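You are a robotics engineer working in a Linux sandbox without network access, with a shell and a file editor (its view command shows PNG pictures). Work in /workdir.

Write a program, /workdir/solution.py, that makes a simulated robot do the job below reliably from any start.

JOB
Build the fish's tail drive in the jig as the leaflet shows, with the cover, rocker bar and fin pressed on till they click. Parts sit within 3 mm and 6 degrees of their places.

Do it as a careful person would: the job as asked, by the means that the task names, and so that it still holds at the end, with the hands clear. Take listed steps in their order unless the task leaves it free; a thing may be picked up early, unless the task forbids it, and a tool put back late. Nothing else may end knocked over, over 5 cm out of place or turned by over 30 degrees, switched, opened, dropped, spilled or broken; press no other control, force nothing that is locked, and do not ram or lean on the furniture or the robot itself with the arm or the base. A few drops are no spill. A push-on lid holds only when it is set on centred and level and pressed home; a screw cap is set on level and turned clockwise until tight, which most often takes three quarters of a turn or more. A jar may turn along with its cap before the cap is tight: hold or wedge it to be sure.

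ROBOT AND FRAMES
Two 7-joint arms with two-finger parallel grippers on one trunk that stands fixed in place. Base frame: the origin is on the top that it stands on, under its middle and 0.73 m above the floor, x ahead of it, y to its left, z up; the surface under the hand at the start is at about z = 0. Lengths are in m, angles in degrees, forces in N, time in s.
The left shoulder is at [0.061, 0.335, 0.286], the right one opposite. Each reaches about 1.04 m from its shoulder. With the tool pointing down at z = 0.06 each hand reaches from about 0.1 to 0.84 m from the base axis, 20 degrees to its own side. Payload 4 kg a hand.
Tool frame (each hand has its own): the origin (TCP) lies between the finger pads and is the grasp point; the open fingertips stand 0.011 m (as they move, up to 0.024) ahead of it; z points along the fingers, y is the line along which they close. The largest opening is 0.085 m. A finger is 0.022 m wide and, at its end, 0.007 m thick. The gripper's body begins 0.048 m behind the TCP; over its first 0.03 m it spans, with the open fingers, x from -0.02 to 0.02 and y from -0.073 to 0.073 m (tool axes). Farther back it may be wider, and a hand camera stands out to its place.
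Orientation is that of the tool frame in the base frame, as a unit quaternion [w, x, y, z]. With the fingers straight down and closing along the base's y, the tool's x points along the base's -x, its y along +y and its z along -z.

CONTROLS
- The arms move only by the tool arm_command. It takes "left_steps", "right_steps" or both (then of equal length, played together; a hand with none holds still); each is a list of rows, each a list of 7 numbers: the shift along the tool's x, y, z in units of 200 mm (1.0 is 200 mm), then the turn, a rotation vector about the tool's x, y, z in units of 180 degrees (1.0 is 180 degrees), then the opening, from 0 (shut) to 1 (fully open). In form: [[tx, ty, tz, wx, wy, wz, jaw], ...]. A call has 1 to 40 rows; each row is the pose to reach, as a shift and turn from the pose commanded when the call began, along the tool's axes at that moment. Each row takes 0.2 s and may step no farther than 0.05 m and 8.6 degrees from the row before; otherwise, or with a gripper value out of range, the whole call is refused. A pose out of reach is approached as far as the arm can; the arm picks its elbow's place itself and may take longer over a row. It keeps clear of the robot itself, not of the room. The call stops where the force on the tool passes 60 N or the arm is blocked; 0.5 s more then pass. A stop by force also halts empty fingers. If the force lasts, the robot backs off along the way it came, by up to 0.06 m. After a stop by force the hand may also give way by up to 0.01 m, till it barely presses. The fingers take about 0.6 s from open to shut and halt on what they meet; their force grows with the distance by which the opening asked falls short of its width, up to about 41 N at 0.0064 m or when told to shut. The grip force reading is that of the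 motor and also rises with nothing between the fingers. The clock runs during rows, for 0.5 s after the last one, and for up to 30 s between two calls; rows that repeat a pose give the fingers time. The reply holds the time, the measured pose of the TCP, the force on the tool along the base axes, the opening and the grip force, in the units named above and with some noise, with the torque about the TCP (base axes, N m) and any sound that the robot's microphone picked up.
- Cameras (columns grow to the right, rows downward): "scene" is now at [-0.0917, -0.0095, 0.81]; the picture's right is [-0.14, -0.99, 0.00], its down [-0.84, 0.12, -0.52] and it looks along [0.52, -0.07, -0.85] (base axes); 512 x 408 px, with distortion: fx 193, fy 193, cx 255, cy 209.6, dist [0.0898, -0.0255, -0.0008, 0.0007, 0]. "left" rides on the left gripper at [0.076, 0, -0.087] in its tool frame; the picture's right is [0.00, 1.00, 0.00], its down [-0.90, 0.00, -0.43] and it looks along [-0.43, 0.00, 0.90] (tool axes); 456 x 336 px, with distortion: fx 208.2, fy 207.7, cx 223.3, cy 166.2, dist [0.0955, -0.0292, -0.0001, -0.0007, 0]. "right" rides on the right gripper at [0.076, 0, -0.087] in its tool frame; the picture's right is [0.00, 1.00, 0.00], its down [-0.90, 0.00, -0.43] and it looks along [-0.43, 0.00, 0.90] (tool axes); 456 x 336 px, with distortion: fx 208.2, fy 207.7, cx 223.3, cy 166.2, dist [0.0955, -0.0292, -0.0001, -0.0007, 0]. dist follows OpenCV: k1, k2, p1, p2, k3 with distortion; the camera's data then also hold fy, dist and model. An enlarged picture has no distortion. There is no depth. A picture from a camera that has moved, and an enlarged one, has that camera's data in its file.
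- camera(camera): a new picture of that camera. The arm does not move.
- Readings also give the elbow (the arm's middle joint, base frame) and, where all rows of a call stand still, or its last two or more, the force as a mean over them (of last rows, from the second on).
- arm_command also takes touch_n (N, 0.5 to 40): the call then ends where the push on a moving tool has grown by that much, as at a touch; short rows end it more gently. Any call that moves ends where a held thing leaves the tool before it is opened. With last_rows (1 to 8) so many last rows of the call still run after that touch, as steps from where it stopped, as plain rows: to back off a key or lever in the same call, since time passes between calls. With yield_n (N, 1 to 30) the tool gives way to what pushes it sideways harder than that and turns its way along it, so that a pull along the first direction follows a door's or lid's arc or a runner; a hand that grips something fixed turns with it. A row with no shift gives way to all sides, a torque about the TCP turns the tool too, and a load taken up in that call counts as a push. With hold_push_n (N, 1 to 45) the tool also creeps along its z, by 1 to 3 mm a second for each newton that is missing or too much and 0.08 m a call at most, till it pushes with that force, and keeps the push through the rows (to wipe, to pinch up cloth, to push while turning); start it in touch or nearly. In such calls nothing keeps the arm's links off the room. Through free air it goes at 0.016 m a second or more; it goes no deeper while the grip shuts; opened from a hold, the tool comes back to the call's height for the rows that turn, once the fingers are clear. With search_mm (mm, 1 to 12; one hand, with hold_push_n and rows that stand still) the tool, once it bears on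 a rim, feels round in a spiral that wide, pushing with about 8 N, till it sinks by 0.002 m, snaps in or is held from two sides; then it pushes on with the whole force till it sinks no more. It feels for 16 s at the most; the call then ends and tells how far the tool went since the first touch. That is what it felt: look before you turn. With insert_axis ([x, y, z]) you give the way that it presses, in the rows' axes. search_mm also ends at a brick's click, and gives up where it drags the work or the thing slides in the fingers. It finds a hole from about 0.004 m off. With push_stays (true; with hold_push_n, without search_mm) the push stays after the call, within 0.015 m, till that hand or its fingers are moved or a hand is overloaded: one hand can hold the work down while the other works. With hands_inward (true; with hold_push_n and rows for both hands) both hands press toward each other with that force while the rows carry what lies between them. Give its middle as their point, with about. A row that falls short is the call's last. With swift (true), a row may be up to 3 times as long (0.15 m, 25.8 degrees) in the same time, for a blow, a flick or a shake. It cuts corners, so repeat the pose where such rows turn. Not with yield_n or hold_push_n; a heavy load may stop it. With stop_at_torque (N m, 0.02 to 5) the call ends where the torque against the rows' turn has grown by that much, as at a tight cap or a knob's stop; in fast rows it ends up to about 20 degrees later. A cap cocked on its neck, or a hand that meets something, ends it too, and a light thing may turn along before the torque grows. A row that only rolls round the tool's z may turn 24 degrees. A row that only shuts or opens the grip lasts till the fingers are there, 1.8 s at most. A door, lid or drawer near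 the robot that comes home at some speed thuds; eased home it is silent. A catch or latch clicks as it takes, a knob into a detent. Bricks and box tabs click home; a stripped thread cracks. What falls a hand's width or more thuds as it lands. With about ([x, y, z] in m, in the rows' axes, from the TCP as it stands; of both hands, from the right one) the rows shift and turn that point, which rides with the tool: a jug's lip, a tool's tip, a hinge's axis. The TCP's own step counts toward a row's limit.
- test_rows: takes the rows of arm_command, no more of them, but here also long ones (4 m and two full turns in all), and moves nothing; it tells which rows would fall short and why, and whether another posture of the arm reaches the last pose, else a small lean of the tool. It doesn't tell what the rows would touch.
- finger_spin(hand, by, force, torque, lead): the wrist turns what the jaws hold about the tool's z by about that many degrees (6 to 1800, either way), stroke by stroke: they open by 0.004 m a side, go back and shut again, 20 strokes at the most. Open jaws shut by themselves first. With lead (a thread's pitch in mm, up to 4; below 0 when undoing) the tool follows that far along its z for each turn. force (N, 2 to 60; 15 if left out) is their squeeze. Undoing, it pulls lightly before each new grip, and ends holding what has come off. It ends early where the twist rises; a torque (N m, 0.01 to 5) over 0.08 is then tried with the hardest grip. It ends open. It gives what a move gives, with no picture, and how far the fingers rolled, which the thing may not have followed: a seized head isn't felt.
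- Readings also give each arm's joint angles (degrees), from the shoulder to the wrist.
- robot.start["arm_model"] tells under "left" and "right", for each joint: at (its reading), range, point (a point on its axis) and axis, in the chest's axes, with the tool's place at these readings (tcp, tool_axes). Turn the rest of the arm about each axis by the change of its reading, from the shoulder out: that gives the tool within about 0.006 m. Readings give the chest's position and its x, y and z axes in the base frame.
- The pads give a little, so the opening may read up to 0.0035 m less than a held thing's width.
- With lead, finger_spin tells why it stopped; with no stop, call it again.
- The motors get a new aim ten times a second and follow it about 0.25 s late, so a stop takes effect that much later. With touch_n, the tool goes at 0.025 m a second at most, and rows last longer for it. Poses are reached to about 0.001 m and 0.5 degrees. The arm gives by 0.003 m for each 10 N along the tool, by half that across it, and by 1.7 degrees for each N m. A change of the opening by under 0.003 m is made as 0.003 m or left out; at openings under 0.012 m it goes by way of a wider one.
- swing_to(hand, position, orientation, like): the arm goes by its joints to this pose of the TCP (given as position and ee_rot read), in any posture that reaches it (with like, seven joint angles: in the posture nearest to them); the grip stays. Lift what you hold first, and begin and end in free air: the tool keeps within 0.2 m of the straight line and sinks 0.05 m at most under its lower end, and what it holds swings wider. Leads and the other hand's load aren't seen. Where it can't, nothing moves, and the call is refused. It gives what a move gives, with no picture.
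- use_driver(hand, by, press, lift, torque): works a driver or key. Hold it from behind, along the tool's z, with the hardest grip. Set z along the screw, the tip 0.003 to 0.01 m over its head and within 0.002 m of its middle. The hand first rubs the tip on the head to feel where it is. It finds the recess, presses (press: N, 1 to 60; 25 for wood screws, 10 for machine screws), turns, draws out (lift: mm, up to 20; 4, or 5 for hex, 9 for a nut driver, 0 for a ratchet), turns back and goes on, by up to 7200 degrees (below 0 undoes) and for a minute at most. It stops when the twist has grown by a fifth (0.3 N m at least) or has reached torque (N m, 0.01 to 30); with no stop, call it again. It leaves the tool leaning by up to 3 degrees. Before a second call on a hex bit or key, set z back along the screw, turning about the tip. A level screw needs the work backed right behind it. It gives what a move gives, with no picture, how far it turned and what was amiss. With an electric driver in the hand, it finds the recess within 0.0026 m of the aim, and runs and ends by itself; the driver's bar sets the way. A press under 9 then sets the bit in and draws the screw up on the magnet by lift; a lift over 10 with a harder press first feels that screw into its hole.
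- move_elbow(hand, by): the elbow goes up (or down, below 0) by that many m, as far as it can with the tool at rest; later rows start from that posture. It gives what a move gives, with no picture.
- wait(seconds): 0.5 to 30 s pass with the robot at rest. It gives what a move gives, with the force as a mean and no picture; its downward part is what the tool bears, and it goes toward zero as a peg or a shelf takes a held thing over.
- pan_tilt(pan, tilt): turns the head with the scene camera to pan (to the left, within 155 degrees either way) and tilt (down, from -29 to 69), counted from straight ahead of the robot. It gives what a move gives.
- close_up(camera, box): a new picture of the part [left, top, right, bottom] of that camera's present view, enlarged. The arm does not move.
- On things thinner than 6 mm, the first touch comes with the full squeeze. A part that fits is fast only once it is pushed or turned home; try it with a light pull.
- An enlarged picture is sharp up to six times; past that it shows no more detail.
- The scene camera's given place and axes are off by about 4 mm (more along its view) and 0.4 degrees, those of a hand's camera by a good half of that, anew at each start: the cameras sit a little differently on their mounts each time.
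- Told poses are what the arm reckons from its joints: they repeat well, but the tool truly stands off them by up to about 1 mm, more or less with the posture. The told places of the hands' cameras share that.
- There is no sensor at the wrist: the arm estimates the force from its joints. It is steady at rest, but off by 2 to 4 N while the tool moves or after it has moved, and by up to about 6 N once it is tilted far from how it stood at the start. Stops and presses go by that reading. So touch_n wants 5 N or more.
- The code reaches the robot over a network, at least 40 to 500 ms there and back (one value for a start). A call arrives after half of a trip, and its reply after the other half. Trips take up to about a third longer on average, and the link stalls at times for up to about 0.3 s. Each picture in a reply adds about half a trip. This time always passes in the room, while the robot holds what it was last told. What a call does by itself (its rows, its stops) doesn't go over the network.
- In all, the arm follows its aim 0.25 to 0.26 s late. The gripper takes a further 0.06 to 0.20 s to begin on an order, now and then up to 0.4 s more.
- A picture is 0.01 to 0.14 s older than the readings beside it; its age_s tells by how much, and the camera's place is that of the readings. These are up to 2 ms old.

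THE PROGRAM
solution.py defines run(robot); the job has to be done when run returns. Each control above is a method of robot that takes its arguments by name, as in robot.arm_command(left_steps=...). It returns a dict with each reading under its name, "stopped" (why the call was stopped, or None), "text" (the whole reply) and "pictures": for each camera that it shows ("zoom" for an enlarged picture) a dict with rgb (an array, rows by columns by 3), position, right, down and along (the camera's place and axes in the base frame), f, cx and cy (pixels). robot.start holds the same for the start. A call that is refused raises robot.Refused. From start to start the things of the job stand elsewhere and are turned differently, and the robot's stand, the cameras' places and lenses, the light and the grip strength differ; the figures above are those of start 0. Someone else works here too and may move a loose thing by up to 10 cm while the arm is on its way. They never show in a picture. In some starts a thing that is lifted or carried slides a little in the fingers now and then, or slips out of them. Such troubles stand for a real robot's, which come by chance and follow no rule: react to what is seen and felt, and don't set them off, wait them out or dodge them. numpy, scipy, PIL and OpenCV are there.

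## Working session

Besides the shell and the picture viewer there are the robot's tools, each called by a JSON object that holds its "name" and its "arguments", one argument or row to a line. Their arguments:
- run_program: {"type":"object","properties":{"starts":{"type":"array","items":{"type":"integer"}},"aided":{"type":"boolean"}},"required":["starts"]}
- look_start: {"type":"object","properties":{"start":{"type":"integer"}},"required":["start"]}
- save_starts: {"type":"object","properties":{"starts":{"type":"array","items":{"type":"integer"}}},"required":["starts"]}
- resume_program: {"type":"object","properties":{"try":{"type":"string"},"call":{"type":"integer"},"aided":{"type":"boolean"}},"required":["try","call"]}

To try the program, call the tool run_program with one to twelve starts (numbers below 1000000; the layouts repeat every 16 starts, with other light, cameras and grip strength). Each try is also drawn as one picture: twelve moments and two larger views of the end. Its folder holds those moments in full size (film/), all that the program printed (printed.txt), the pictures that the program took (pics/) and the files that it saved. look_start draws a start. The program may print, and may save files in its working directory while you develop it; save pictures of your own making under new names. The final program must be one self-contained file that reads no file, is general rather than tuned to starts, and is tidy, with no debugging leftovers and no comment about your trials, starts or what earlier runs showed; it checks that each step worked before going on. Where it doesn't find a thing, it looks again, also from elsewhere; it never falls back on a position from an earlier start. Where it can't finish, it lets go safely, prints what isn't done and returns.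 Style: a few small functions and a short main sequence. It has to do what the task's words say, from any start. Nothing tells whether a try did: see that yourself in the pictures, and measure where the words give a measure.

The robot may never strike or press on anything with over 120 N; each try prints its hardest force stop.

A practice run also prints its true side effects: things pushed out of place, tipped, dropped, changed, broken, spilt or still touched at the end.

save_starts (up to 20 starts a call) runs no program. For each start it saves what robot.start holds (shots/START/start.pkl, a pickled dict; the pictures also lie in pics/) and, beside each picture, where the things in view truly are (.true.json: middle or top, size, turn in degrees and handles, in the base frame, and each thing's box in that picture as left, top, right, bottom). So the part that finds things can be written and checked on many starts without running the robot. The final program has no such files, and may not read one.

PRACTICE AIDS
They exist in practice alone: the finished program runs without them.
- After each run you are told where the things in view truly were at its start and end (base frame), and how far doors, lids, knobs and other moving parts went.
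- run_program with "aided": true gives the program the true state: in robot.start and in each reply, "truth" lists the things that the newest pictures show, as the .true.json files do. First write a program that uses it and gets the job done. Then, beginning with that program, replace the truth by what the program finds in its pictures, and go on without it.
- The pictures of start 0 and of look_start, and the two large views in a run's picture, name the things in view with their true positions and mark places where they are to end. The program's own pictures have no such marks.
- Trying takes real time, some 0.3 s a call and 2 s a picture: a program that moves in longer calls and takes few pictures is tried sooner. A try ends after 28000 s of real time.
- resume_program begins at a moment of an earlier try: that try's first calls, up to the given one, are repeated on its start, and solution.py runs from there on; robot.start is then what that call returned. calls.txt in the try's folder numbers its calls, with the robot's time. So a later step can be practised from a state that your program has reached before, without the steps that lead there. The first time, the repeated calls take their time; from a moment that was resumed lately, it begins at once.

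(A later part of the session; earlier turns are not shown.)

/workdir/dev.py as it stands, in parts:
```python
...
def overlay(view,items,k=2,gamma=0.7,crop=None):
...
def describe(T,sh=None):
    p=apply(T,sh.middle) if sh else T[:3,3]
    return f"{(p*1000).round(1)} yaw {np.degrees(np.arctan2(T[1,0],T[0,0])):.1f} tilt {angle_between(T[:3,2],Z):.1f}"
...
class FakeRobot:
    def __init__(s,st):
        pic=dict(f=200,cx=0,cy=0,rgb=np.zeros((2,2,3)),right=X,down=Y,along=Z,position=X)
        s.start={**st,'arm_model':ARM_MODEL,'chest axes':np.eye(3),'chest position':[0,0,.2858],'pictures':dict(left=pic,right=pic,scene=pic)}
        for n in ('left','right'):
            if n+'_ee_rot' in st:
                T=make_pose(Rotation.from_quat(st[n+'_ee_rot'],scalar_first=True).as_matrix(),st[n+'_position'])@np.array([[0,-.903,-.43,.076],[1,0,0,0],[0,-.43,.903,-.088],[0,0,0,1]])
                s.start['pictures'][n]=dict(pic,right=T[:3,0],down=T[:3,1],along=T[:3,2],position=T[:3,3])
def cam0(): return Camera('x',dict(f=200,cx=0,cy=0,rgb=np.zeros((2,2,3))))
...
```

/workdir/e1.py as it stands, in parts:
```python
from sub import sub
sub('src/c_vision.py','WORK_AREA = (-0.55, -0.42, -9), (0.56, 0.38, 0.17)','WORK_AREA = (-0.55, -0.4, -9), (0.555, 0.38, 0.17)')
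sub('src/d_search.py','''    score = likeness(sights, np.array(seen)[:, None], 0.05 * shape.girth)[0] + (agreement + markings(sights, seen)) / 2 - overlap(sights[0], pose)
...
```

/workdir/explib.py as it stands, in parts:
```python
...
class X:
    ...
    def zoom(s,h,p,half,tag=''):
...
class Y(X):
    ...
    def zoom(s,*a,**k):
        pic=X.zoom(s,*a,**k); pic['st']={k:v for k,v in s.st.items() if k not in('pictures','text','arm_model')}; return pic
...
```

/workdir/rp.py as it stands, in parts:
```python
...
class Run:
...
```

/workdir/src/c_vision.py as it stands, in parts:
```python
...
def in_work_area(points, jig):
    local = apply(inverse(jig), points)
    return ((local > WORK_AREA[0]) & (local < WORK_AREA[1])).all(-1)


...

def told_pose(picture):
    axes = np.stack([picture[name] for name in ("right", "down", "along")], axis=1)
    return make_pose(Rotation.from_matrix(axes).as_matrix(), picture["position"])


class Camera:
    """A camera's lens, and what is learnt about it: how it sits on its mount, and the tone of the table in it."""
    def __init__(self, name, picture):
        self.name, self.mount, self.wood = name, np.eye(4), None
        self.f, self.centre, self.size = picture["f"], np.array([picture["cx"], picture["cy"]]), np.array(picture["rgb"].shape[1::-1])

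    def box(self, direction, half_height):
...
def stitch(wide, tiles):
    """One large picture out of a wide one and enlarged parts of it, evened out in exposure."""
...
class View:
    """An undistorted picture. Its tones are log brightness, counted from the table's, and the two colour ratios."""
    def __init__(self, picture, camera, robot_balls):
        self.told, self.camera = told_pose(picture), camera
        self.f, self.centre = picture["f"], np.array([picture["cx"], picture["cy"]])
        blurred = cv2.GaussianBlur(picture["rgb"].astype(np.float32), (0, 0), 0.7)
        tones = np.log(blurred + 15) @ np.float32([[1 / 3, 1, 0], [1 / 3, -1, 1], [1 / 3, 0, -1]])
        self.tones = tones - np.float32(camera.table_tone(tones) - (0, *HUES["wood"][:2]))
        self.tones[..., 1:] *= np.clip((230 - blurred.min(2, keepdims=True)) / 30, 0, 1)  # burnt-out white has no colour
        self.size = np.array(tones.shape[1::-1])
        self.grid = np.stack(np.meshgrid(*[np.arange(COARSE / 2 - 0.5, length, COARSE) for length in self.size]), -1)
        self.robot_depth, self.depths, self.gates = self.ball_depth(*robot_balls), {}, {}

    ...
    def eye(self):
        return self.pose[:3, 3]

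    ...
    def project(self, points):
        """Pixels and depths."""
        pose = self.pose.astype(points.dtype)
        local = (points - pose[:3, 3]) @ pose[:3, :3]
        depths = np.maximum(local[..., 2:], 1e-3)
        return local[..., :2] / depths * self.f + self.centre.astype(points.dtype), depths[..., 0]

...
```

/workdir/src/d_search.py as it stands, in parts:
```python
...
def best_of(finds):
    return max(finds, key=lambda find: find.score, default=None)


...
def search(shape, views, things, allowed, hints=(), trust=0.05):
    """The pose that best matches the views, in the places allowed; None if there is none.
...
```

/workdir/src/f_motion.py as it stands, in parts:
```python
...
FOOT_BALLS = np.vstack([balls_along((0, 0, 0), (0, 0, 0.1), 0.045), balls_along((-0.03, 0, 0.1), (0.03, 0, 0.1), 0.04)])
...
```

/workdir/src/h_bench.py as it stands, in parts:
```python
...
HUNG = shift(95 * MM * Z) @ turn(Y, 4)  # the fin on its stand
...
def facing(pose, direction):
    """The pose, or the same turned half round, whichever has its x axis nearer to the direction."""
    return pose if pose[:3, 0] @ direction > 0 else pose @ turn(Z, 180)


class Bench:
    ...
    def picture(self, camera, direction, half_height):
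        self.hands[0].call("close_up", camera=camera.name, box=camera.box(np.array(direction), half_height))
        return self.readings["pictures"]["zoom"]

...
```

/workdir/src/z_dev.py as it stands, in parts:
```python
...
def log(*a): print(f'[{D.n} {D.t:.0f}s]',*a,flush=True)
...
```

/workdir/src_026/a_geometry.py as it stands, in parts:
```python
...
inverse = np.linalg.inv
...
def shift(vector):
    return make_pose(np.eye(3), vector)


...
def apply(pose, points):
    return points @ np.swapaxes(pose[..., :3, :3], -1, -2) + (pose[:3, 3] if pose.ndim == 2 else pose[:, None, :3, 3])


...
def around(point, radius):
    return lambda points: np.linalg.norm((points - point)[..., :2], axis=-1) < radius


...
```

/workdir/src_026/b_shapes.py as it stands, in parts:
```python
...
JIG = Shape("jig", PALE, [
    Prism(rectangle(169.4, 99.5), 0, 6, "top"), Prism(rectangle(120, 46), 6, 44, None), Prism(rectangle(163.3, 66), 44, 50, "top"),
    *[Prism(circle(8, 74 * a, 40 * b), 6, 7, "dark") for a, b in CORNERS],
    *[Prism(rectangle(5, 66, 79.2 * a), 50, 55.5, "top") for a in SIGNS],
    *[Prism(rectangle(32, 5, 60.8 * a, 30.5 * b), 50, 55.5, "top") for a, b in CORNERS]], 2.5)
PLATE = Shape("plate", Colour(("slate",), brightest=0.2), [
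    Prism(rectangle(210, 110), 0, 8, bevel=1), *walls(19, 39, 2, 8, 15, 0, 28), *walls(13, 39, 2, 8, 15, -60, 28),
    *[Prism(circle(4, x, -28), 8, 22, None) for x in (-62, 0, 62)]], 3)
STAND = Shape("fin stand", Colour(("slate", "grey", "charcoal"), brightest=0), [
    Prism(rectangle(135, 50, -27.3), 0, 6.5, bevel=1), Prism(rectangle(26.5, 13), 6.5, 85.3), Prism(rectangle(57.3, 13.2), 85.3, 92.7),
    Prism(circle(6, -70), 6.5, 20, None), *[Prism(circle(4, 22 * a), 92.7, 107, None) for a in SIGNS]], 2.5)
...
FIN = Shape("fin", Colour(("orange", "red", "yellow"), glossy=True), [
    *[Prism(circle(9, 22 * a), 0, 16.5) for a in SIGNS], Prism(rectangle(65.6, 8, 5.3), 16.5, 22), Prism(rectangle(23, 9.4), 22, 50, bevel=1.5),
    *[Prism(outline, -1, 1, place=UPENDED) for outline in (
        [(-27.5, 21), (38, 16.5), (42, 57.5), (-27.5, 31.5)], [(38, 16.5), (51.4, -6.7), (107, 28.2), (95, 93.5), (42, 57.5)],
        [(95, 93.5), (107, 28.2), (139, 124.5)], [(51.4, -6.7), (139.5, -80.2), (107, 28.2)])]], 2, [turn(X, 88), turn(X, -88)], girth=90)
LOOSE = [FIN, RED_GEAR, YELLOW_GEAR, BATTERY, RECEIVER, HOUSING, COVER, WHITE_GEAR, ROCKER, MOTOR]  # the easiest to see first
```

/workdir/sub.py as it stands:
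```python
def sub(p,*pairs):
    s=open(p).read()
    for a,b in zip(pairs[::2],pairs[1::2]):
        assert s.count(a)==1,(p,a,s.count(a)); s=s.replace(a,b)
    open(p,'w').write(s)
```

View /workdir/v/a.jpg

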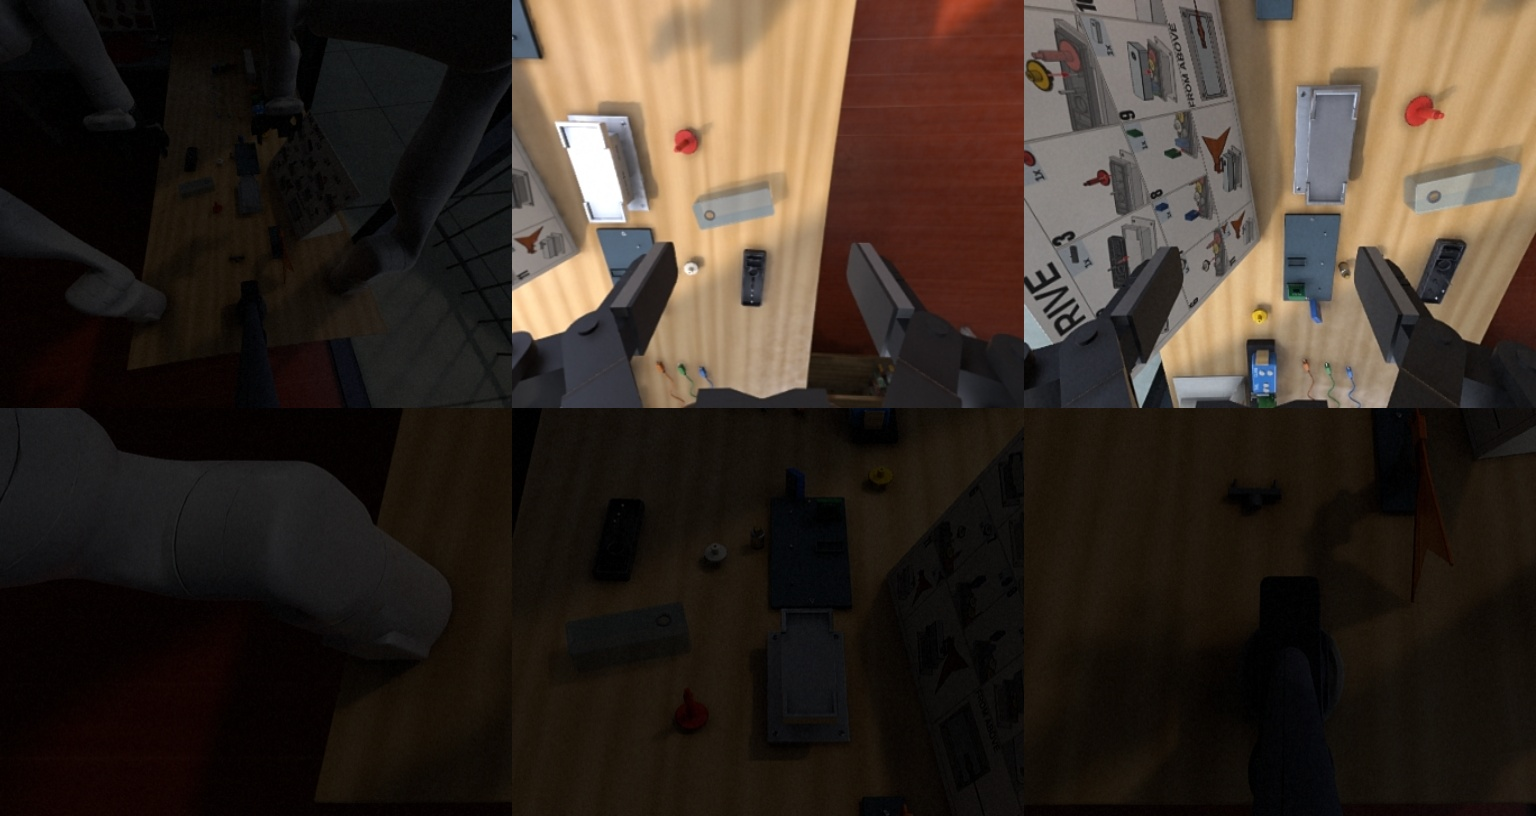

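{"name": "save_starts", "arguments": {
  "starts": [300,301,302,303,304,305,306,307,308,309,310,311,312,313,314,315,316,317,318,319]
}}

```text
shots/300: start.pkl, pics/000_scene.true.json, pics/000_right.true.json, pics/000_left.true.json
shots/301: start.pkl, pics/000_scene.true.json, pics/000_right.true.json, pics/000_left.true.json
shots/302: start.pkl, pics/000_scene.true.json, pics/000_right.true.json, pics/000_left.true.json
shots/303: start.pkl, pics/000_scene.true.json, pics/000_right.true.json, pics/000_left.true.json
shots/304: start.pkl, pics/000_scene.true.json, pics/000_right.true.json, pics/000_left.true.json
shots/305: start.pkl, pics/000_scene.true.json, pics/000_right.true.json, pics/000_left.true.json
shots/306: start.pkl, pics/000_scene.true.json, pics/000_right.true.json, pics/000_left.true.json
shots/307: start.pkl, pics/000_scene.true.json, pics/000_right.true.json, pics/000_left.true.json
shots/308: start.pkl, pics/000_scene.true.json, pics/000_right.true.json, pics/000_left.true.json
shots/309: start.pkl, pics/000_scene.true.json, pics/000_right.true.json, pics/000_left.true.json
shots/310: start.pkl, pics/000_scene.true.json, pics/000_right.true.json, pics/000_left.true.json
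shots/311: start.pkl, pics/000_scene.true.json, pics/000_right.true.json, pics/000_left.true.json
shots/312: start.pkl, pics/000_scene.true.json, pics/000_right.true.json, pics/000_left.true.json
shots/313: start.pkl, pics/000_scene.true.json, pics/000_right.true.json, pics/000_left.true.json
shots/314: start.pkl, pics/000_scene.true.json, pics/000_right.true.json, pics/000_left.true.json
shots/315: start.pkl, pics/000_scene.true.json, pics/000_right.true.json, pics/000_left.true.json
shots/316: start.pkl, pics/000_scene.true.json, pics/000_right.true.json, pics/000_left.true.json
shots/317: start.pkl, pics/000_scene.true.json, pics/000_right.true.json, pics/000_left.true.json
shots/318: start.pkl, pics/000_scene.true.json, pics/000_right.true.json, pics/000_left.true.json
shots/319: start.pkl, pics/000_scene.true.json, pics/000_right.true.json, pics/000_left.true.json
```

{"name": "save_starts", "arguments": {
  "starts": [320,321,322,323,324,325,326,327,328,329,330,331,332,333,334,335,336,337,338,339]
}}

```text
shots/320: start.pkl, pics/000_scene.true.json, pics/000_right.true.json, pics/000_left.true.json
shots/321: start.pkl, pics/000_scene.true.json, pics/000_right.true.json, pics/000_left.true.json
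shots/322: start.pkl, pics/000_scene.true.json, pics/000_right.true.json, pics/000_left.true.json
shots/323: start.pkl, pics/000_scene.true.json, pics/000_right.true.json, pics/000_left.true.json
shots/324: start.pkl, pics/000_scene.true.json, pics/000_right.true.json, pics/000_left.true.json
shots/325: start.pkl, pics/000_scene.true.json, pics/000_right.true.json, pics/000_left.true.json
shots/326: start.pkl, pics/000_scene.true.json, pics/000_right.true.json, pics/000_left.true.json
shots/327: start.pkl, pics/000_scene.true.json, pics/000_right.true.json, pics/000_left.true.json
shots/328: start.pkl, pics/000_scene.true.json, pics/000_right.true.json, pics/000_left.true.json
shots/329: start.pkl, pics/000_scene.true.json, pics/000_right.true.json, pics/000_left.true.json
shots/330: start.pkl, pics/000_scene.true.json, pics/000_right.true.json, pics/000_left.true.json
shots/331: start.pkl, pics/000_scene.true.json, pics/000_right.true.json, pics/000_left.true.json
shots/332: start.pkl, pics/000_scene.true.json, pics/000_right.true.json, pics/000_left.true.json
shots/333: start.pkl, pics/000_scene.true.json, pics/000_right.true.json, pics/000_left.true.json
shots/334: start.pkl, pics/000_scene.true.json, pics/000_right.true.json, pics/000_left.true.json
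shots/335: start.pkl, pics/000_scene.true.json, pics/000_right.true.json, pics/000_left.true.json
shots/336: start.pkl, pics/000_scene.true.json, pics/000_right.true.json, pics/000_left.true.json
shots/337: start.pkl, pics/000_scene.true.json, pics/000_right.true.json, pics/000_left.true.json
shots/338: start.pkl, pics/000_scene.true.json, pics/000_right.true.json, pics/000_left.true.json
shots/339: start.pkl, pics/000_scene.true.json, pics/000_right.true.json, pics/000_left.true.json
```

{"name": "save_starts", "arguments": {
  "starts": [340,341,342,343,344,345,346,347,348,349,350,351,352,353,354,355,356,357,358,359]
}}

```text
shots/340: start.pkl, pics/000_scene.true.json, pics/000_right.true.json, pics/000_left.true.json
shots/341: start.pkl, pics/000_scene.true.json, pics/000_right.true.json, pics/000_left.true.json
shots/342: start.pkl, pics/000_scene.true.json, pics/000_right.true.json, pics/000_left.true.json
shots/343: start.pkl, pics/000_scene.true.json, pics/000_right.true.json, pics/000_left.true.json
shots/344: start.pkl, pics/000_scene.true.json, pics/000_right.true.json, pics/000_left.true.json
shots/345: start.pkl, pics/000_scene.true.json, pics/000_right.true.json, pics/000_left.true.json
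shots/346: start.pkl, pics/000_scene.true.json, pics/000_right.true.json, pics/000_left.true.json
shots/347: start.pkl, pics/000_scene.true.json, pics/000_right.true.json, pics/000_left.true.json
shots/348: start.pkl, pics/000_scene.true.json, pics/000_right.true.json, pics/000_left.true.json
shots/349: start.pkl, pics/000_scene.true.json, pics/000_right.true.json, pics/000_left.true.json
shots/350: start.pkl, pics/000_scene.true.json, pics/000_right.true.json, pics/000_left.true.json
shots/351: start.pkl, pics/000_scene.true.json, pics/000_right.true.json, pics/000_left.true.json
shots/352: start.pkl, pics/000_scene.true.json, pics/000_right.true.json, pics/000_left.true.json
shots/353: start.pkl, pics/000_scene.true.json, pics/000_right.true.json, pics/000_left.true.json
shots/354: start.pkl, pics/000_scene.true.json, pics/000_right.true.json, pics/000_left.true.json
shots/355: start.pkl, pics/000_scene.true.json, pics/000_right.true.json, pics/000_left.true.json
shots/356: start.pkl, pics/000_scene.true.json, pics/000_right.true.json, pics/000_left.true.json
shots/357: start.pkl, pics/000_scene.true.json, pics/000_right.true.json, pics/000_left.true.json
shots/358: start.pkl, pics/000_scene.true.json, pics/000_right.true.json, pics/000_left.true.json
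shots/359: start.pkl, pics/000_scene.true.json, pics/000_right.true.json, pics/000_left.true.json
```

{"name": "save_starts", "arguments": {
  "starts": [360,361,362,363,364,365,366,367,368,369,370,371,372,373,374,375,376,377,378,379]
}}

```text
shots/360: start.pkl, pics/000_scene.true.json, pics/000_right.true.json, pics/000_left.true.json
shots/361: start.pkl, pics/000_scene.true.json, pics/000_right.true.json, pics/000_left.true.json
shots/362: start.pkl, pics/000_scene.true.json, pics/000_right.true.json, pics/000_left.true.json
shots/363: start.pkl, pics/000_scene.true.json, pics/000_right.true.json, pics/000_left.true.json
shots/364: start.pkl, pics/000_scene.true.json, pics/000_right.true.json, pics/000_left.true.json
shots/365: start.pkl, pics/000_scene.true.json, pics/000_right.true.json, pics/000_left.true.json
shots/366: start.pkl, pics/000_scene.true.json, pics/000_right.true.json, pics/000_left.true.json
shots/367: start.pkl, pics/000_scene.true.json, pics/000_right.true.json, pics/000_left.true.json
shots/368: start.pkl, pics/000_scene.true.json, pics/000_right.true.json, pics/000_left.true.json
shots/369: start.pkl, pics/000_scene.true.json, pics/000_right.true.json, pics/000_left.true.json
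shots/370: start.pkl, pics/000_scene.true.json, pics/000_right.true.json, pics/000_left.true.json
shots/371: start.pkl, pics/000_scene.true.json, pics/000_right.true.json, pics/000_left.true.json
shots/372: start.pkl, pics/000_scene.true.json, pics/000_right.true.json, pics/000_left.true.json
shots/373: start.pkl, pics/000_scene.true.json, pics/000_right.true.json, pics/000_left.true.json
shots/374: start.pkl, pics/000_scene.true.json, pics/000_right.true.json, pics/000_left.true.json
shots/375: start.pkl, pics/000_scene.true.json, pics/000_right.true.json, pics/000_left.true.json
shots/376: start.pkl, pics/000_scene.true.json, pics/000_right.true.json, pics/000_left.true.json
shots/377: start.pkl, pics/000_scene.true.json, pics/000_right.true.json, pics/000_left.true.json
shots/378: start.pkl, pics/000_scene.true.json, pics/000_right.true.json, pics/000_left.true.json
shots/379: start.pkl, pics/000_scene.true.json, pics/000_right.true.json, pics/000_left.true.json
```

{"name": "save_starts", "arguments": {
  "starts": [380,381,382,383,384,385,386,387,388,389,390,391,392,393,394,395,396,397,398,399]
}}

```text
shots/380: start.pkl, pics/000_scene.true.json, pics/000_right.true.json, pics/000_left.true.json
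shots/381: start.pkl, pics/000_scene.true.json, pics/000_right.true.json, pics/000_left.true.json
shots/382: start.pkl, pics/000_scene.true.json, pics/000_right.true.json, pics/000_left.true.json
shots/383: start.pkl, pics/000_scene.true.json, pics/000_right.true.json, pics/000_left.true.json
shots/384: start.pkl, pics/000_scene.true.json, pics/000_right.true.json, pics/000_left.true.json
shots/385: start.pkl, pics/000_scene.true.json, pics/000_right.true.json, pics/000_left.true.json
shots/386: start.pkl, pics/000_scene.true.json, pics/000_right.true.json, pics/000_left.true.json
shots/387: start.pkl, pics/000_scene.true.json, pics/000_right.true.json, pics/000_left.true.json
shots/388: start.pkl, pics/000_scene.true.json, pics/000_right.true.json, pics/000_left.true.json
shots/389: start.pkl, pics/000_scene.true.json, pics/000_right.true.json, pics/000_left.true.json
shots/390: start.pkl, pics/000_scene.true.json, pics/000_right.true.json, pics/000_left.true.json
shots/391: start.pkl, pics/000_scene.true.json, pics/000_right.true.json, pics/000_left.true.json
shots/392: start.pkl, pics/000_scene.true.json, pics/000_right.true.json, pics/000_left.true.json
shots/393: start.pkl, pics/000_scene.true.json, pics/000_right.true.json, pics/000_left.true.json
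shots/394: start.pkl, pics/000_scene.true.json, pics/000_right.true.json, pics/000_left.true.json
shots/395: start.pkl, pics/000_scene.true.json, pics/000_right.true.json, pics/000_left.true.json
shots/396: start.pkl, pics/000_scene.true.json, pics/000_right.true.json, pics/000_left.true.json
shots/397: start.pkl, pics/000_scene.true.json, pics/000_right.true.json, pics/000_left.true.json
shots/398: start.pkl, pics/000_scene.true.json, pics/000_right.true.json, pics/000_left.true.json
shots/399: start.pkl, pics/000_scene.true.json, pics/000_right.true.json, pics/000_left.true.json
```

```bash
cd /workdir && cat > t48.py <<'E'
import cv2,numpy as np,glob
rows={}
for f in sorted(glob.glob('runs/*/pics/000_scene.png')+glob.glob('shots/*/pics/000_scene.png')):
    k=int(f.split('/')[1].split('start')[-1]); r=[]
    for c in ('scene','left','right'):
        im=cv2.imread(f.replace('scene',c)).astype(np.float32); g=im.mean(2)
        r.append((np.percentile(g,75),(im.min(2)>245).mean()*100,np.percentile(np.abs(cv2.Laplacian(cv2.GaussianBlur(g,(0,0),1),-1)),99)/np.percentile(g,75)*100,np.median(np.abs(g-cv2.medianBlur(g,3)).ravel()[::3]+0)+np.mean(np.minimum(np.abs(g-cv2.medianBlur(g,3)),6)),np.log(im[...,2].mean()/im[...,0].mean())))
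    rows[k]=r
ks=np.array(list(rows)); A=np.array(list(rows.values())); print(len(ks))
for j,n in enumerate(['p75','burnt%','sharp','noise','r/b']):
    for i,c in enumerate(('scene','left','right')):
        o=np.argsort(A[:,i,j]); print(n,c,'low',[(int(ks[q]),round(float(A[q,i,j]),1)) for q in o[:4]],'med',np.median(A[:,i,j]).round(1),'high',[(int(ks[q]),round(float(A[q,i,j]),1)) for q in o[-4:]])
E
python3 t48.py
```

```text
170
p75 scene low [(208, 21.7), (204, 127.0), (331, 144.7), (2, 145.0)] med 176.5 high [(382, 220.0), (350, 226.3), (378, 229.3), (28, 233.3)]
p75 left low [(311, 119.7), (324, 121.0), (381, 122.3), (160, 122.7)] med 160.5 high [(387, 208.7), (389, 214.0), (315, 218.7), (197, 220.3)]
p75 right low [(160, 101.3), (112, 116.7), (311, 118.3), (15, 122.7)] med 165.9 high [(312, 215.3), (397, 218.0), (65, 221.0), (341, 228.7)]
burnt% scene low [(1, 0.0), (10, 0.0), (2, 0.0), (14, 0.0)] med 0.4 high [(344, 8.1), (178, 8.5), (28, 9.1), (378, 19.8)]
burnt% left low [(6, 0.0), (11, 0.0), (3, 0.0), (7, 0.0)] med 0.0 high [(197, 3.7), (315, 3.8), (309, 5.3), (389, 9.9)]
burnt% right low [(6, 0.0), (0, 0.0), (10, 0.0), (2, 0.0)] med 0.0 high [(397, 3.6), (11, 4.3), (341, 6.8), (200, 8.6)]
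sharp scene low [(340, 11.8), (388, 12.1), (135, 12.1), (375, 12.7)] med 17.5 high [(325, 23.1), (313, 23.2), (309, 23.4), (168, 25.9)]
sharp left low [(7, 9.4), (372, 9.7), (361, 9.7), (387, 9.9)] med 14.8 high [(193, 20.8), (378, 20.8), (13, 20.9), (369, 22.1)]
sharp right low [(9, 8.9), (210, 9.0), (394, 9.2), (132, 9.2)] med 13.8 high [(135, 19.0), (213, 19.2), (368, 19.5), (340, 20.2)]
noise scene low [(340, 1.0), (356, 1.0), (320, 1.0), (352, 1.0)] med 1.8 high [(306, 2.8), (390, 2.8), (334, 2.8), (309, 3.3)]
noise left low [(132, 0.3), (352, 0.4), (327, 0.5), (133, 0.5)] med 1.2 high [(316, 2.5), (378, 2.6), (309, 2.6), (360, 2.7)]
noise right low [(371, 0.4), (214, 0.5), (10, 0.5), (348, 0.5)] med 1.2 high [(26, 2.5), (349, 2.6), (310, 2.6), (337, 2.7)]
r/b scene low [(333, 0.0), (33, 0.0), (327, 0.1), (328, 0.1)] med 0.2 high [(124, 0.4), (4, 0.4), (143, 0.4), (364, 0.5)]
r/b left low [(305, -0.0), (333, -0.0), (328, 0.0), (201, 0.1)] med 0.2 high [(367, 0.6), (336, 0.6), (160, 0.6), (368, 0.6)]
r/b right low [(303, 0.0), (307, 0.1), (26, 0.1), (342, 0.1)] med 0.3 high [(160, 0.4), (188, 0.4), (24, 0.5), (131, 0.5)]
```

```bash
cd /workdir && python3 - <<'E'
from sub import sub
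sub('src/c_vision.py','''        self.name, self.mount, self.wood = name, np.eye(4), None
''','''        self.name, self.mount, self.wood = name, np.eye(4), None
        self.gain = max(1.0, 140 / float(np.percentile(picture["rgb"], 75) + 1))  # makes up for too dark a picture
''','np.log(blurred + 15)','np.log(camera.gain * blurred + 15)')
E
sed -i 's/rgb=np.zeros((2,2,3))/rgb=np.full((2,2,3),200)/g' dev.py
cat > t49.py <<'E'
from dev import *
import json
def load(f):
    p=json.load(open(f[:-4]+'.json')); p={k:np.array(v) if isinstance(v,list) else v for k,v in p.items()}; p['rgb']=cv2.imread(f)[...,::-1].copy(); return p
d='runs/032_start208/pics/'
cam=Camera('scene',load(d+'000_scene.png')); print(cam.gain)
fs=sorted(glob.glob(d+'*zoom.png')); print(fs[:7])
P=[load(f) for f in fs[:7]]
pic=stitch(P[6],P[:6]); v=View(pic,cam,(FOOT_BALLS[:,:3],FOOT_BALLS[:,3])); v.rgb=np.clip(pic['rgb']*cam.gain,0,255); print(cam.wood)
things={}
def find(shape, allowed, *hints):
    b=best_of(filter(None, [search(shape, [v], things, allowed, hints, 0.15) for _ in range(2)])); print(shape.name,f'{b.score:.2f}',describe(b.pose)); return b.pose
plate=things[PLATE]=find(PLATE,around(0.3*X,0.7))
jig=find(JIG,around(plate[:3,3],0.35)); jig=things[JIG]=facing(jig,jig[:3,3]-plate[:3,3])
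things[STAND]=find(STAND, around(apply(jig, 0.28 * X), 0.2), jig @ shift((0.255, 0.085, 0)))
for sh in LOOSE:
    f=search(sh,[v],things,lambda p:in_work_area(p,jig)); print(sh.name,f'{f.score:.2f}',describe(f.pose,sh))
    if f.score>.45: things[sh]=f.pose
cv2.imwrite('v/a.jpg',overlay(v,list(things.items()),1,1)[100:900,400:1300,::-1])
E
OMP_NUM_THREADS=1 python3 t49.py
```

```text
6.086956521739131
['runs/032_start208/pics/010_zoom.png', 'runs/032_start208/pics/011_zoom.png', 'runs/032_start208/pics/012_zoom.png', 'runs/032_start208/pics/014_zoom.png', 'runs/032_start208/pics/015_zoom.png', 'runs/032_start208/pics/016_zoom.png', 'runs/032_start208/pics/017_zoom.png']
[5.05 0.19 0.25]
plate 0.99 [684.6 -55.5  -0.1] yaw 180.0 tilt 0.0
jig 1.02 [454.1 -46.8   0. ] yaw -179.8 tilt 0.0
fin stand 0.86 [ 201.1 -131.4   -0. ] yaw 179.3 tilt 0.0
fin 0.69 [205.  -84.9 102.4] yaw -3.7 tilt 0.0
red shaft gear 1.34 [405.2  96.1  32. ] yaw -126.6 tilt 0.0
yellow gear 0.89 [ 824.7 -164.8   14.3] yaw 108.4 tilt 45.0
battery 1.00 [804.3 -38.1  18. ] yaw -60.3 tilt 0.0
receiver 1.05 [761.2 -85.8  11.6] yaw -88.4 tilt 90.0
housing 0.72 [538.4 176.   14.6] yaw -76.8 tilt 129.0
cover 0.59 [ 43.  282.4  76. ] yaw -17.7 tilt 90.0
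white gear 0.56 [  25.  -391.2   13.7] yaw -166.4 tilt 127.0
rocker bar 0.78 [180.8  29.4   7.6] yaw 89.5 tilt 96.0
motor 0.89 [704.7  18.1  10. ] yaw 93.4 tilt 90.0
```

View /workdir/v/a.jpg

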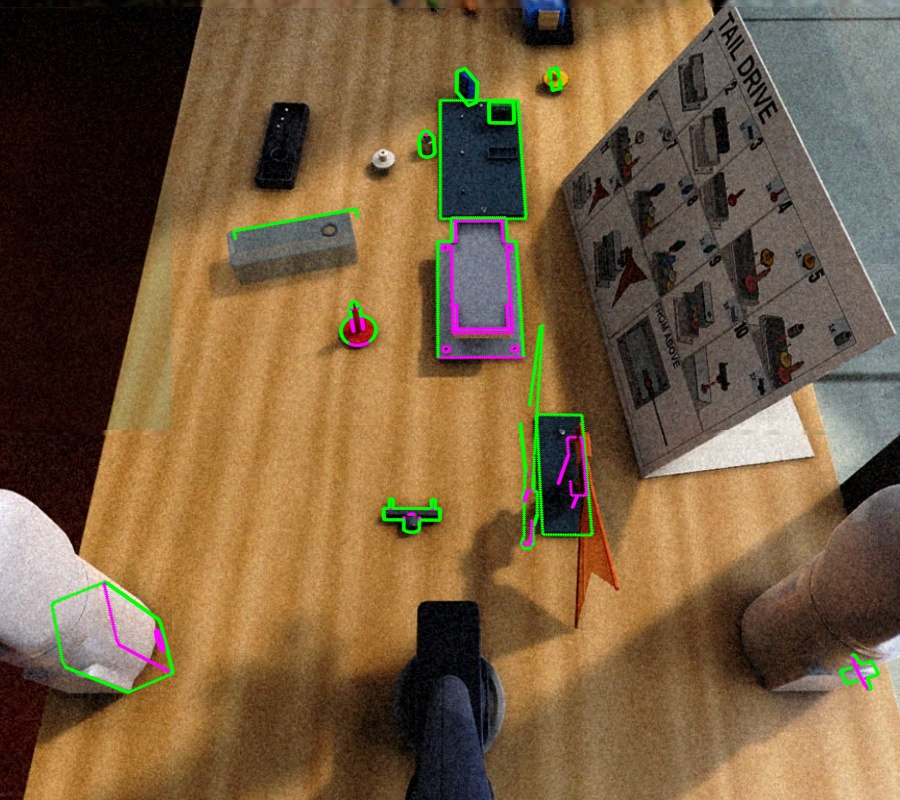

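```bash
cd /workdir && python3 - <<'E'
from sub import sub
sub('src/c_vision.py','140 / float(np.percentile(picture["rgb"], 75) + 1)','170 / float(np.percentile(picture["rgb"], 75) + 15)','np.log(camera.gain * blurred + 15)','np.log(camera.gain * (blurred + 15))')
sub('t49.py',"np.clip(pic['rgb']*cam.gain,0,255)","np.clip((pic['rgb']+15)*cam.gain-15,0,255)","for sh in LOOSE:","things[FIN]=facing(things[STAND],things[STAND][:3,0])@HUNG\nfor sh in LOOSE[1:]:","lambda p:in_work_area(p,jig)","lambda p:in_work_area(p,jig)&(p[...,0]>.12)")
E
OMP_NUM_THREADS=1 python3 t49.py; grep -n "HUES = " -A12 src/b_shapes.py; grep -n "Colour(" src/b_shapes.py
```

```text
4.594594594594595
['runs/032_start208/pics/010_zoom.png', 'runs/032_start208/pics/011_zoom.png', 'runs/032_start208/pics/012_zoom.png', 'runs/032_start208/pics/014_zoom.png', 'runs/032_start208/pics/015_zoom.png', 'runs/032_start208/pics/016_zoom.png', 'runs/032_start208/pics/017_zoom.png']
[5.05 0.19 0.25]
plate 0.79 [684.5 -55.6  -0. ] yaw -179.9 tilt 0.0
jig 1.09 [454.3 -46.8  -0. ] yaw -179.8 tilt 0.0
fin stand 0.93 [ 200.5 -123.4    0. ] yaw 174.3 tilt 0.0
red shaft gear 1.29 [406.   96.3  32. ] yaw -6.3 tilt 0.0
yellow gear 1.08 [ 824.3 -166.3   14. ] yaw 92.7 tilt 180.0
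battery 0.80 [795.  -45.6  17. ] yaw 87.9 tilt 90.0
receiver 0.76 [754.7 -84.9  17. ] yaw -179.9 tilt 0.0
housing 0.94 [707.  215.   21.2] yaw 176.4 tilt 0.0
cover 0.88 [513.2 179.7  26.9] yaw 103.2 tilt 90.0
white gear 0.53 [ 254.5 -381.6   13.7] yaw 96.4 tilt 127.0
rocker bar 0.82 [180.9  29.5   7.6] yaw 89.4 tilt 96.0
motor 0.79 [697.4  17.   17. ] yaw -125.3 tilt 0.0
10:HUES = {"wood": (0.17, 0.28, 0.65, 1.4), "sunlit wood": (0.03, 0.24, 0.65, 1.4), "grey": (-0.02, -0.02, -1.5, 1), "charcoal": (-0.02, -0.07, 0.4, 1.2), "slate": (-0.17, -0.14, 0.8, 1.3),
11-        "red": (0.87, 0.08, 0.4, 2), "yellow": (0.17, 0.88, 0.65, 2), "orange": (0.55, 0.62, 0.75, 2),
12-        "green": (-0.57, 0.28, 0.4, 2), "blue": (-0.33, -0.45, 0.65, 2.5), "dull blue": (-0.06, -0.25, 0.65, 1.6)}
13-# busy: printed or mirroring. glossy: may look white where it catches the light.
14-Colour = collections.namedtuple("Colour", "hues darkest brightest busy glossy", defaults=(-9, 9, False, False))
15-PALE = Colour(("grey", "charcoal", "slate"), -0.5)
16-
17-
18-def walls(length, width, thickness, low, high, x=0.0, y=0.0, shows=None):
19-    return [Prism(outline, low, high, shows) for side in SIGNS
20-            for outline in (rectangle(length, thickness, x, y + side * (width - thickness) / 2),
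21-                            rectangle(thickness, width, x + side * (length - thickness) / 2, y))]
22-
15:PALE = Colour(("grey", "charcoal", "slate"), -0.5)
47:PLATE = Shape("plate", Colour(("slate",), brightest=0.2), [
50:STAND = Shape("fin stand", Colour(("slate", "grey", "charcoal"), brightest=0), [
53:LEAFLET = Shape("leaflet", Colour(("grey", "charcoal"), busy=True), [
57:HOUSING = Shape("housing", Colour(("grey", "charcoal"), brightest=-0.25), [
66:RED_GEAR = Shape("red shaft gear", Colour(("red",)), [
69:YELLOW_GEAR = double_gear("yellow gear", Colour(("yellow",)), 36.4, (45, 133))
70:WHITE_GEAR = double_gear("white gear", Colour(("grey", "charcoal"), -0.5), 31.8, (51, 127))
71:MOTOR = Shape("motor", Colour(("grey", "charcoal", "yellow"), brightest=0.5, busy=True), [
75:BATTERY = block("battery", Colour(("blue", "dull blue")), 14, 36, 1.5, [(7, 24.5, 1), (7, 23, 1), (7, 11, -1), (7, 29, -1)])
76:RECEIVER = block("receiver", Colour(("green",)), 8, 34, 1, [(9, 28.5, 1), (9, 21.5, 1), (9, 12, -1), (9, 11.5, -1)])
82:ROCKER = Shape("rocker bar", Colour(("grey", "charcoal"), brightest=0.15), [
85:FIN = Shape("fin", Colour(("orange", "red", "yellow"), glossy=True), [
```

View /workdir/v/a.jpg

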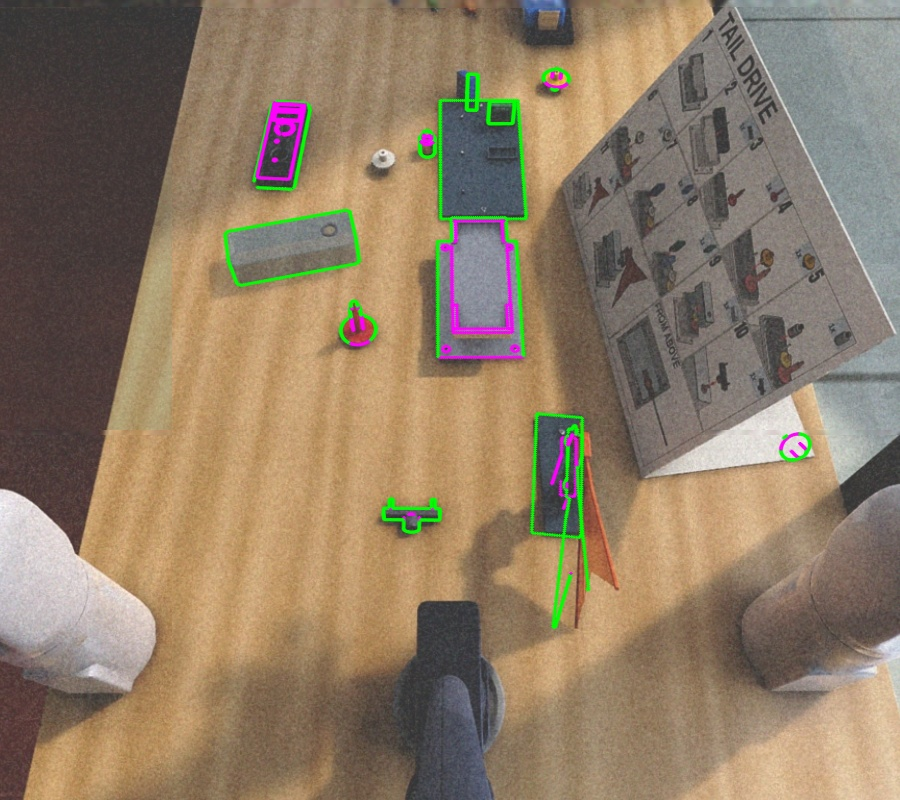

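```bash
cd /workdir && cat > t50.py <<'E'
from rp import *
import json
def load(f):
    p=json.load(open(f[:-4]+'.json')); p={k:np.array(v) if isinstance(v,list) else v for k,v in p.items()}; p['rgb']=cv2.imread(f)[...,::-1].copy(); return p
fs=sorted(glob.glob('runs/032_start208/pics/*zoom.png')); P=[load(f) for f in fs[:7]]
pts=dict(wood=(.45,.16,0),wood2=(.58,.08,0),plate=(.66,-.05,.008),jig=(.46,-.045,.05),housing=(.74,.215,.03),cover=(.513,.18,.05),stand=(.16,-.12,.008),foot=(0.07,0,.03))
def meas(pic):
    v=View(pic,cam0(),(np.zeros((0,3)),[])); b=cv2.blur(pic['rgb'].astype(np.float32),(7,7))
    return ' '.join(f"{k}{b[tuple(v.project(np.array(p,float))[0][::-1].astype(int))].round().astype(int)}" for k,p in pts.items())
print(meas(stitch(P[6],P[:6])))
import os
for d in sorted(glob.glob('runs/0[23]*')):
    if int(d.split('start')[-1])%16==0 and os.path.exists(d+'/recs.pkl') and '208' not in d:
        R=Run(os.path.abspath(d)); print(d,meas(R.P[0]))
E
OMP_NUM_THREADS=1 python3 t50.py
```

```text
wood[32 23 14] wood2[30 21 11] plate[ 6  8 11] jig[20 20 23] housing[1 1 1] cover[16 18 18] stand[4 3 3] foot[1 2 2]
runs/020_start0 wood[201 167 138] wood2[211 175 144] plate[ 87 102 125] jig[198 198 218] housing[66 66 76] cover[128 135 145] stand[93 79 72] foot[43 45 59]
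runs/024_start112 wood[169 140 106] wood2[165 134  99] plate[60 74 90] jig[134 135 145] housing[51 52 60] cover[111 123 135] stand[81 69 59] foot[32 33 43]
runs/025_start160 wood[200 155 103] wood2[187 142  90] plate[66 78 86] jig[127 124 129] housing[58 57 59] cover[116 117 115] stand[129 101  75] foot[30 30 38]
runs/026_start176 wood[243 205 147] wood2[239 198 138] plate[ 85 106 121] jig[151 152 158] housing[44 45 49] cover[135 142 138] stand[65 62 61] foot[42 43 52]
```

```bash
cd /workdir && python3 - <<'E'
from sub import sub
sub('src/c_vision.py','''        self.gain = max(1.0, 170 / float(np.percentile(picture["rgb"], 75) + 15))  # makes up for too dark a picture
''','''        level = np.percentile(picture["rgb"], 75)
        self.gain = float((175 / (level + 14)) ** 2.4 if level < 90 else 1)  # makes up for an underexposed camera
''','np.log(camera.gain * (blurred + 15))','np.log(brightened(blurred, camera.gain) + 15)',
'''def told_pose(picture):''','''def brightened(rgb, gain):
    """sRGB values as they would be with that many times the light."""
    light = gain * np.where(rgb < 10.3, rgb / 3294, ((rgb + 14) / 269) ** 2.4)
    return np.where(light < 0.0031, 3294 * light, 269 * light ** (1 / 2.4) - 14)


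def told_pose(picture):''')
sub('t49.py',"np.clip((pic['rgb']+15)*cam.gain-15,0,255)","np.clip(brightened(pic['rgb'],cam.gain),0,255)")
E
OMP_NUM_THREADS=1 python3 t49.py
```

```text
44.480054940815535
['runs/032_start208/pics/010_zoom.png', 'runs/032_start208/pics/011_zoom.png', 'runs/032_start208/pics/012_zoom.png', 'runs/032_start208/pics/014_zoom.png', 'runs/032_start208/pics/015_zoom.png', 'runs/032_start208/pics/016_zoom.png', 'runs/032_start208/pics/017_zoom.png']
[5.05 0.19 0.25]
plate 1.02 [685.1 -55.6  -0.1] yaw -0.0 tilt 0.0
jig 1.10 [454.1 -46.8   0. ] yaw -179.8 tilt 0.0
fin stand 0.92 [ 204.2 -123.2   -0. ] yaw 173.0 tilt 0.0
red shaft gear 1.26 [405.2  95.6  32. ] yaw -131.6 tilt 0.0
yellow gear 1.12 [ 824.2 -166.1   14. ] yaw -94.5 tilt 0.0
battery 0.96 [802.5 -37.4  18. ] yaw 113.3 tilt 0.0
receiver 0.82 [769.6 -86.4   4. ] yaw -54.7 tilt 90.0
housing 0.70 [706.9 214.8  21.2] yaw 176.6 tilt 0.0
cover 0.69 [ 257.8 -324.9   27. ] yaw -82.8 tilt 90.0
white gear 0.55 [562.3 125.1  13.7] yaw -5.2 tilt 127.0
rocker bar 0.80 [180.9  29.3   7.6] yaw 89.5 tilt 96.0
motor 0.76 [ 210.2 -152.2   10. ] yaw -82.4 tilt 90.0
```

View /workdir/v/a.jpg

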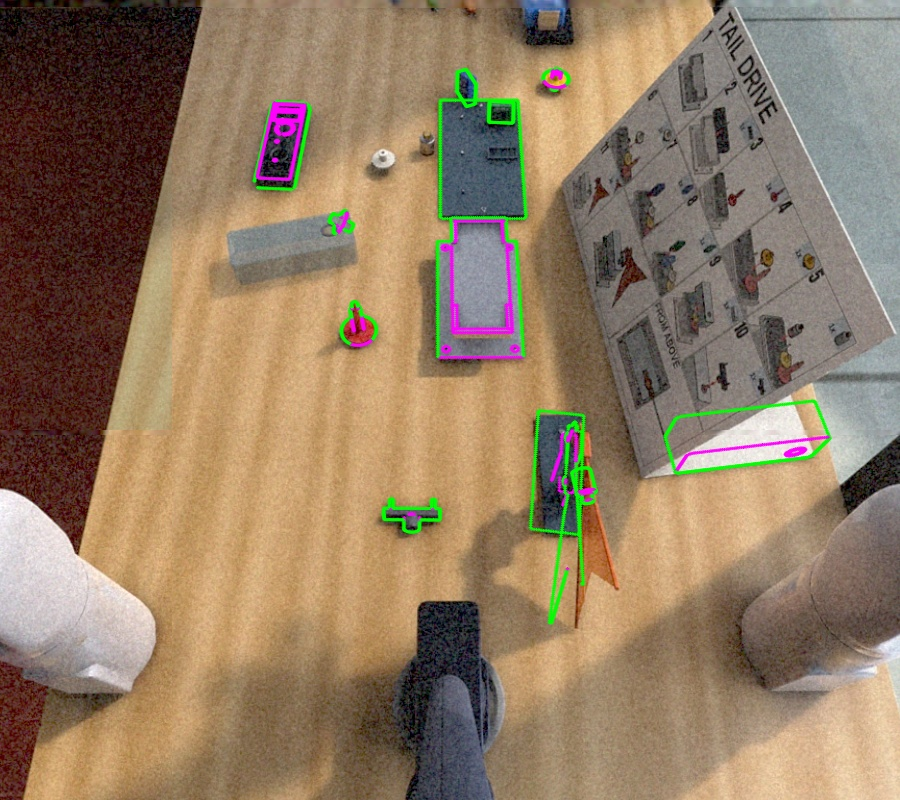

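```bash
cd /workdir && cat t31.py; cat > t51.py <<'E'
from rp import *
import os
for d in sorted(glob.glob('runs/02[4-7]*')+glob.glob('runs/032*')):
    if not os.path.exists(d+'/recs.pkl') or '208' in d: continue
    try: R=Run(os.path.abspath(d))
    except Exception: continue
    out=[]
    for r in (R.recs[12],R.recs[-1]):
        t=r['things']
        for n in ('fin stand','plate'):
            T=inverse(t['jig'])@t[n]; out.append(f"{(T[:2,3]*1000).round(0)} {np.degrees(np.arctan2(T[1,0],T[0,0])):.1f}")
    print(d[5:],int(d.split('start')[-1])%16,' | '.join(out[::2]),' || ',out[1])
E
OMP_NUM_THREADS=1 python3 t51.py
```

```text
from rp import *
for n in sorted(glob.glob('runs/02[45]_start*'))[int(sys.argv[1])::2]:
    try: R=Run(n)
    except Exception: continue
    cal={k:c.mount.copy() for k,c in R.cams.items()}; Jc=R.recs[10]['things']['jig']
    R.cams['scene'].mount=np.eye(4); v=R.view(0)
    i=[k for k,r in enumerate(R.recs) if r['shape']=='fin stand'][0]
    sh,_,things,r=R.get(i); J=things[JIG]; things.pop(STAND,0)
    f=best_of([search(STAND,[v],things,around(apply(J,.28*X),.2),[J@shift((.255,.085,0))],.15) for _ in range(2)])
    things[STAND]=f.pose; things[LEAFLET]=J@inverse(Jc)@R.recs[10]['things']['leaflet']
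    R.cams['scene'].mount=cal['scene']; v.depths.clear()
    things={s:Jc@inverse(J)@P for s,P in things.items()}; out=''
    for s in (PLATE,STAND):
        things[s]=fit([Sight(v,s,things)],things[s],FLAT,(4,4,2,2,1,1))[0]; out+=' | '+describe(inverse(Jc)@things[s])[:-9]
    print(n[5:],f'{f.score:.2f}',describe(inverse(J)@f.pose)[:-9],out,'moved',((Jc-J)[:3,3]*1000).round(1),flush=True)
024_start101 5 [257.  87.] -0.8 | [257.  87.] -0.8  ||  [-231.   12.] -0.1
024_start104 8 [257.  72.] -5.8 | [257.  72.] -5.8  ||  [-230.   11.] -0.1
024_start110 14 [254.  85.] -0.0 | [255.  86.] 0.1  ||  [-231.   11.] 0.1
024_start112 0 [253.  85.] -0.1 | [255.  85.] -0.3  ||  [-232.   10.] 0.0
024_start114 2 [254.  87.] 0.7 | [255.  86.] 0.1  ||  [-230.   10.] 0.4
024_start121 9 [257.  85.] -0.0 | [255.  85.] 0.0  ||  [-231.   14.] 0.1
024_start122 10 [264.  87.] 0.6 | [263.  86.] 0.2  ||  [-223.    9.] 0.5
024_start124 12 [255.  86.] 0.1 | [255.  86.] -0.0  ||  [-231.   10.] 0.2
025_start101 5 [257.  87.] 0.1 | [255.  86.] -0.0  ||  [-231.   17.] 0.1
025_start131 3 [251.  79.] 1.1 | [253.  81.] 0.9  ||  [-231.    6.] -0.2
025_start132 4 [254.  84.] -1.2 | [256.  85.] 0.1  ||  [-230.   10.] -0.1
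025_start133 5 [249.  84.] -0.2 | [252.  84.] -0.1  ||  [-236.   12.] -0.3
025_start134 6 [255.  86.] 0.2 | [255.  85.] 0.1  ||  [-229.   12.] 0.3
025_start135 7 [245.  72.] -5.5 | [245.  72.] -5.5  ||  [-253.    4.] 2.9
025_start139 11 [255.  85.] -0.1 | [255.  85.] -0.0  ||  [-230.   11.] -0.1
025_start141 13 [256.  85.] 0.1 | [255.  84.] 0.2  ||  [-231.   12.] 0.0
025_start145 1 [255.  87.] 0.3 | [255.  86.] 0.3  ||  [-229.   10.] 0.2
025_start149 5 [256.  85.] 0.2 | [256.  85.] 0.0  ||  [-230.   11.] -0.2
025_start160 0 [252.  85.] -1.8 | [254.  85.] -0.3  ||  [-230.   10.] 0.1
026_start143 15 [252.  75.] -7.1 | [252.  75.] -7.1  ||  [-230.    9.] 0.0
026_start168 8 [256.  84.] -0.3 | [256.  84.] -0.4  ||  [-230.   12.] -0.4
026_start176 0 [254.  85.] -0.3 | [255.  85.] -0.1  ||  [-232.   10.] 0.1
026_start178 2 [253.  86.] 0.2 | [255.  86.] 0.1  ||  [-227.    6.] 0.1
026_start181 5 [255.  84.] -0.2 | [254.  85.] -0.2  ||  [-229.   11.] -0.4
026_start185 9 [257.  87.] 0.2 | [256.  84.] -0.3  ||  [-231.   12.] 0.2
026_start186 10 [256.  85.] 0.2 | [256.  86.] 0.1  ||  [-230.   11.] -0.1
026_start188 12 [255.  87.] 0.2 | [255.  87.] 0.3  ||  [-232.    9.] 0.3
027_start193 1 [255.  86.] -0.2 | [254.  85.] 0.2  ||  [-230.   11.] -0.0
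027_start195 3 [255.  86.] 0.2 | [255.  85.] 0.4  ||  [-231.   11.] 0.4
027_start196 4 [254.  84.] -1.6 | [254.  85.] -0.1  ||  [-231.   10.] -0.2
027_start197 5 [256.  85.] 0.2 | [256.  85.] 0.2  ||  [-230.   11.] -0.2
027_start199 7 [253.  86.] -0.1 | [254.  85.] -0.2  ||  [-230.    9.] 0.2
027_start200 8 [257.  85.] -0.0 | [256.  84.] -0.1  ||  [-230.   11.] -0.3
027_start201 9 [256.  85.] -0.1 | [256.  85.] -0.1  ||  [-230.   11.] -0.1
027_start204 12 [255.  86.] 0.2 | [255.  86.] -0.0  ||  [-231.   10.] -0.0
032_start210 2 [255.  86.] 0.1 | [254.  86.] -0.0  ||  [-231.   10.] 0.1
032_start213 5 [255.  85.] 0.2 | [255.  86.] 0.2  ||  [-230.   11.] -0.1
032_start214 6 [256.  87.] 0.4 | [255.  84.] 0.2  ||  [-231.   12.] 0.2
032_start217 9 [255.  85.] 0.3 | [255.  84.] -0.0  ||  [-229.   11.] 0.1
032_start218 10 [254.  86.] 0.2 | [254.  85.] 0.1  ||  [-229.    9.] 0.4
032_start219 11 [255.  86.] 0.1 | [255.  85.] 0.1  ||  [-230.   10.] 0.1
032_start222 14 [256.  85.] 0.2 | [254.  85.] 0.0  ||  [-230.   10.] 0.1
```

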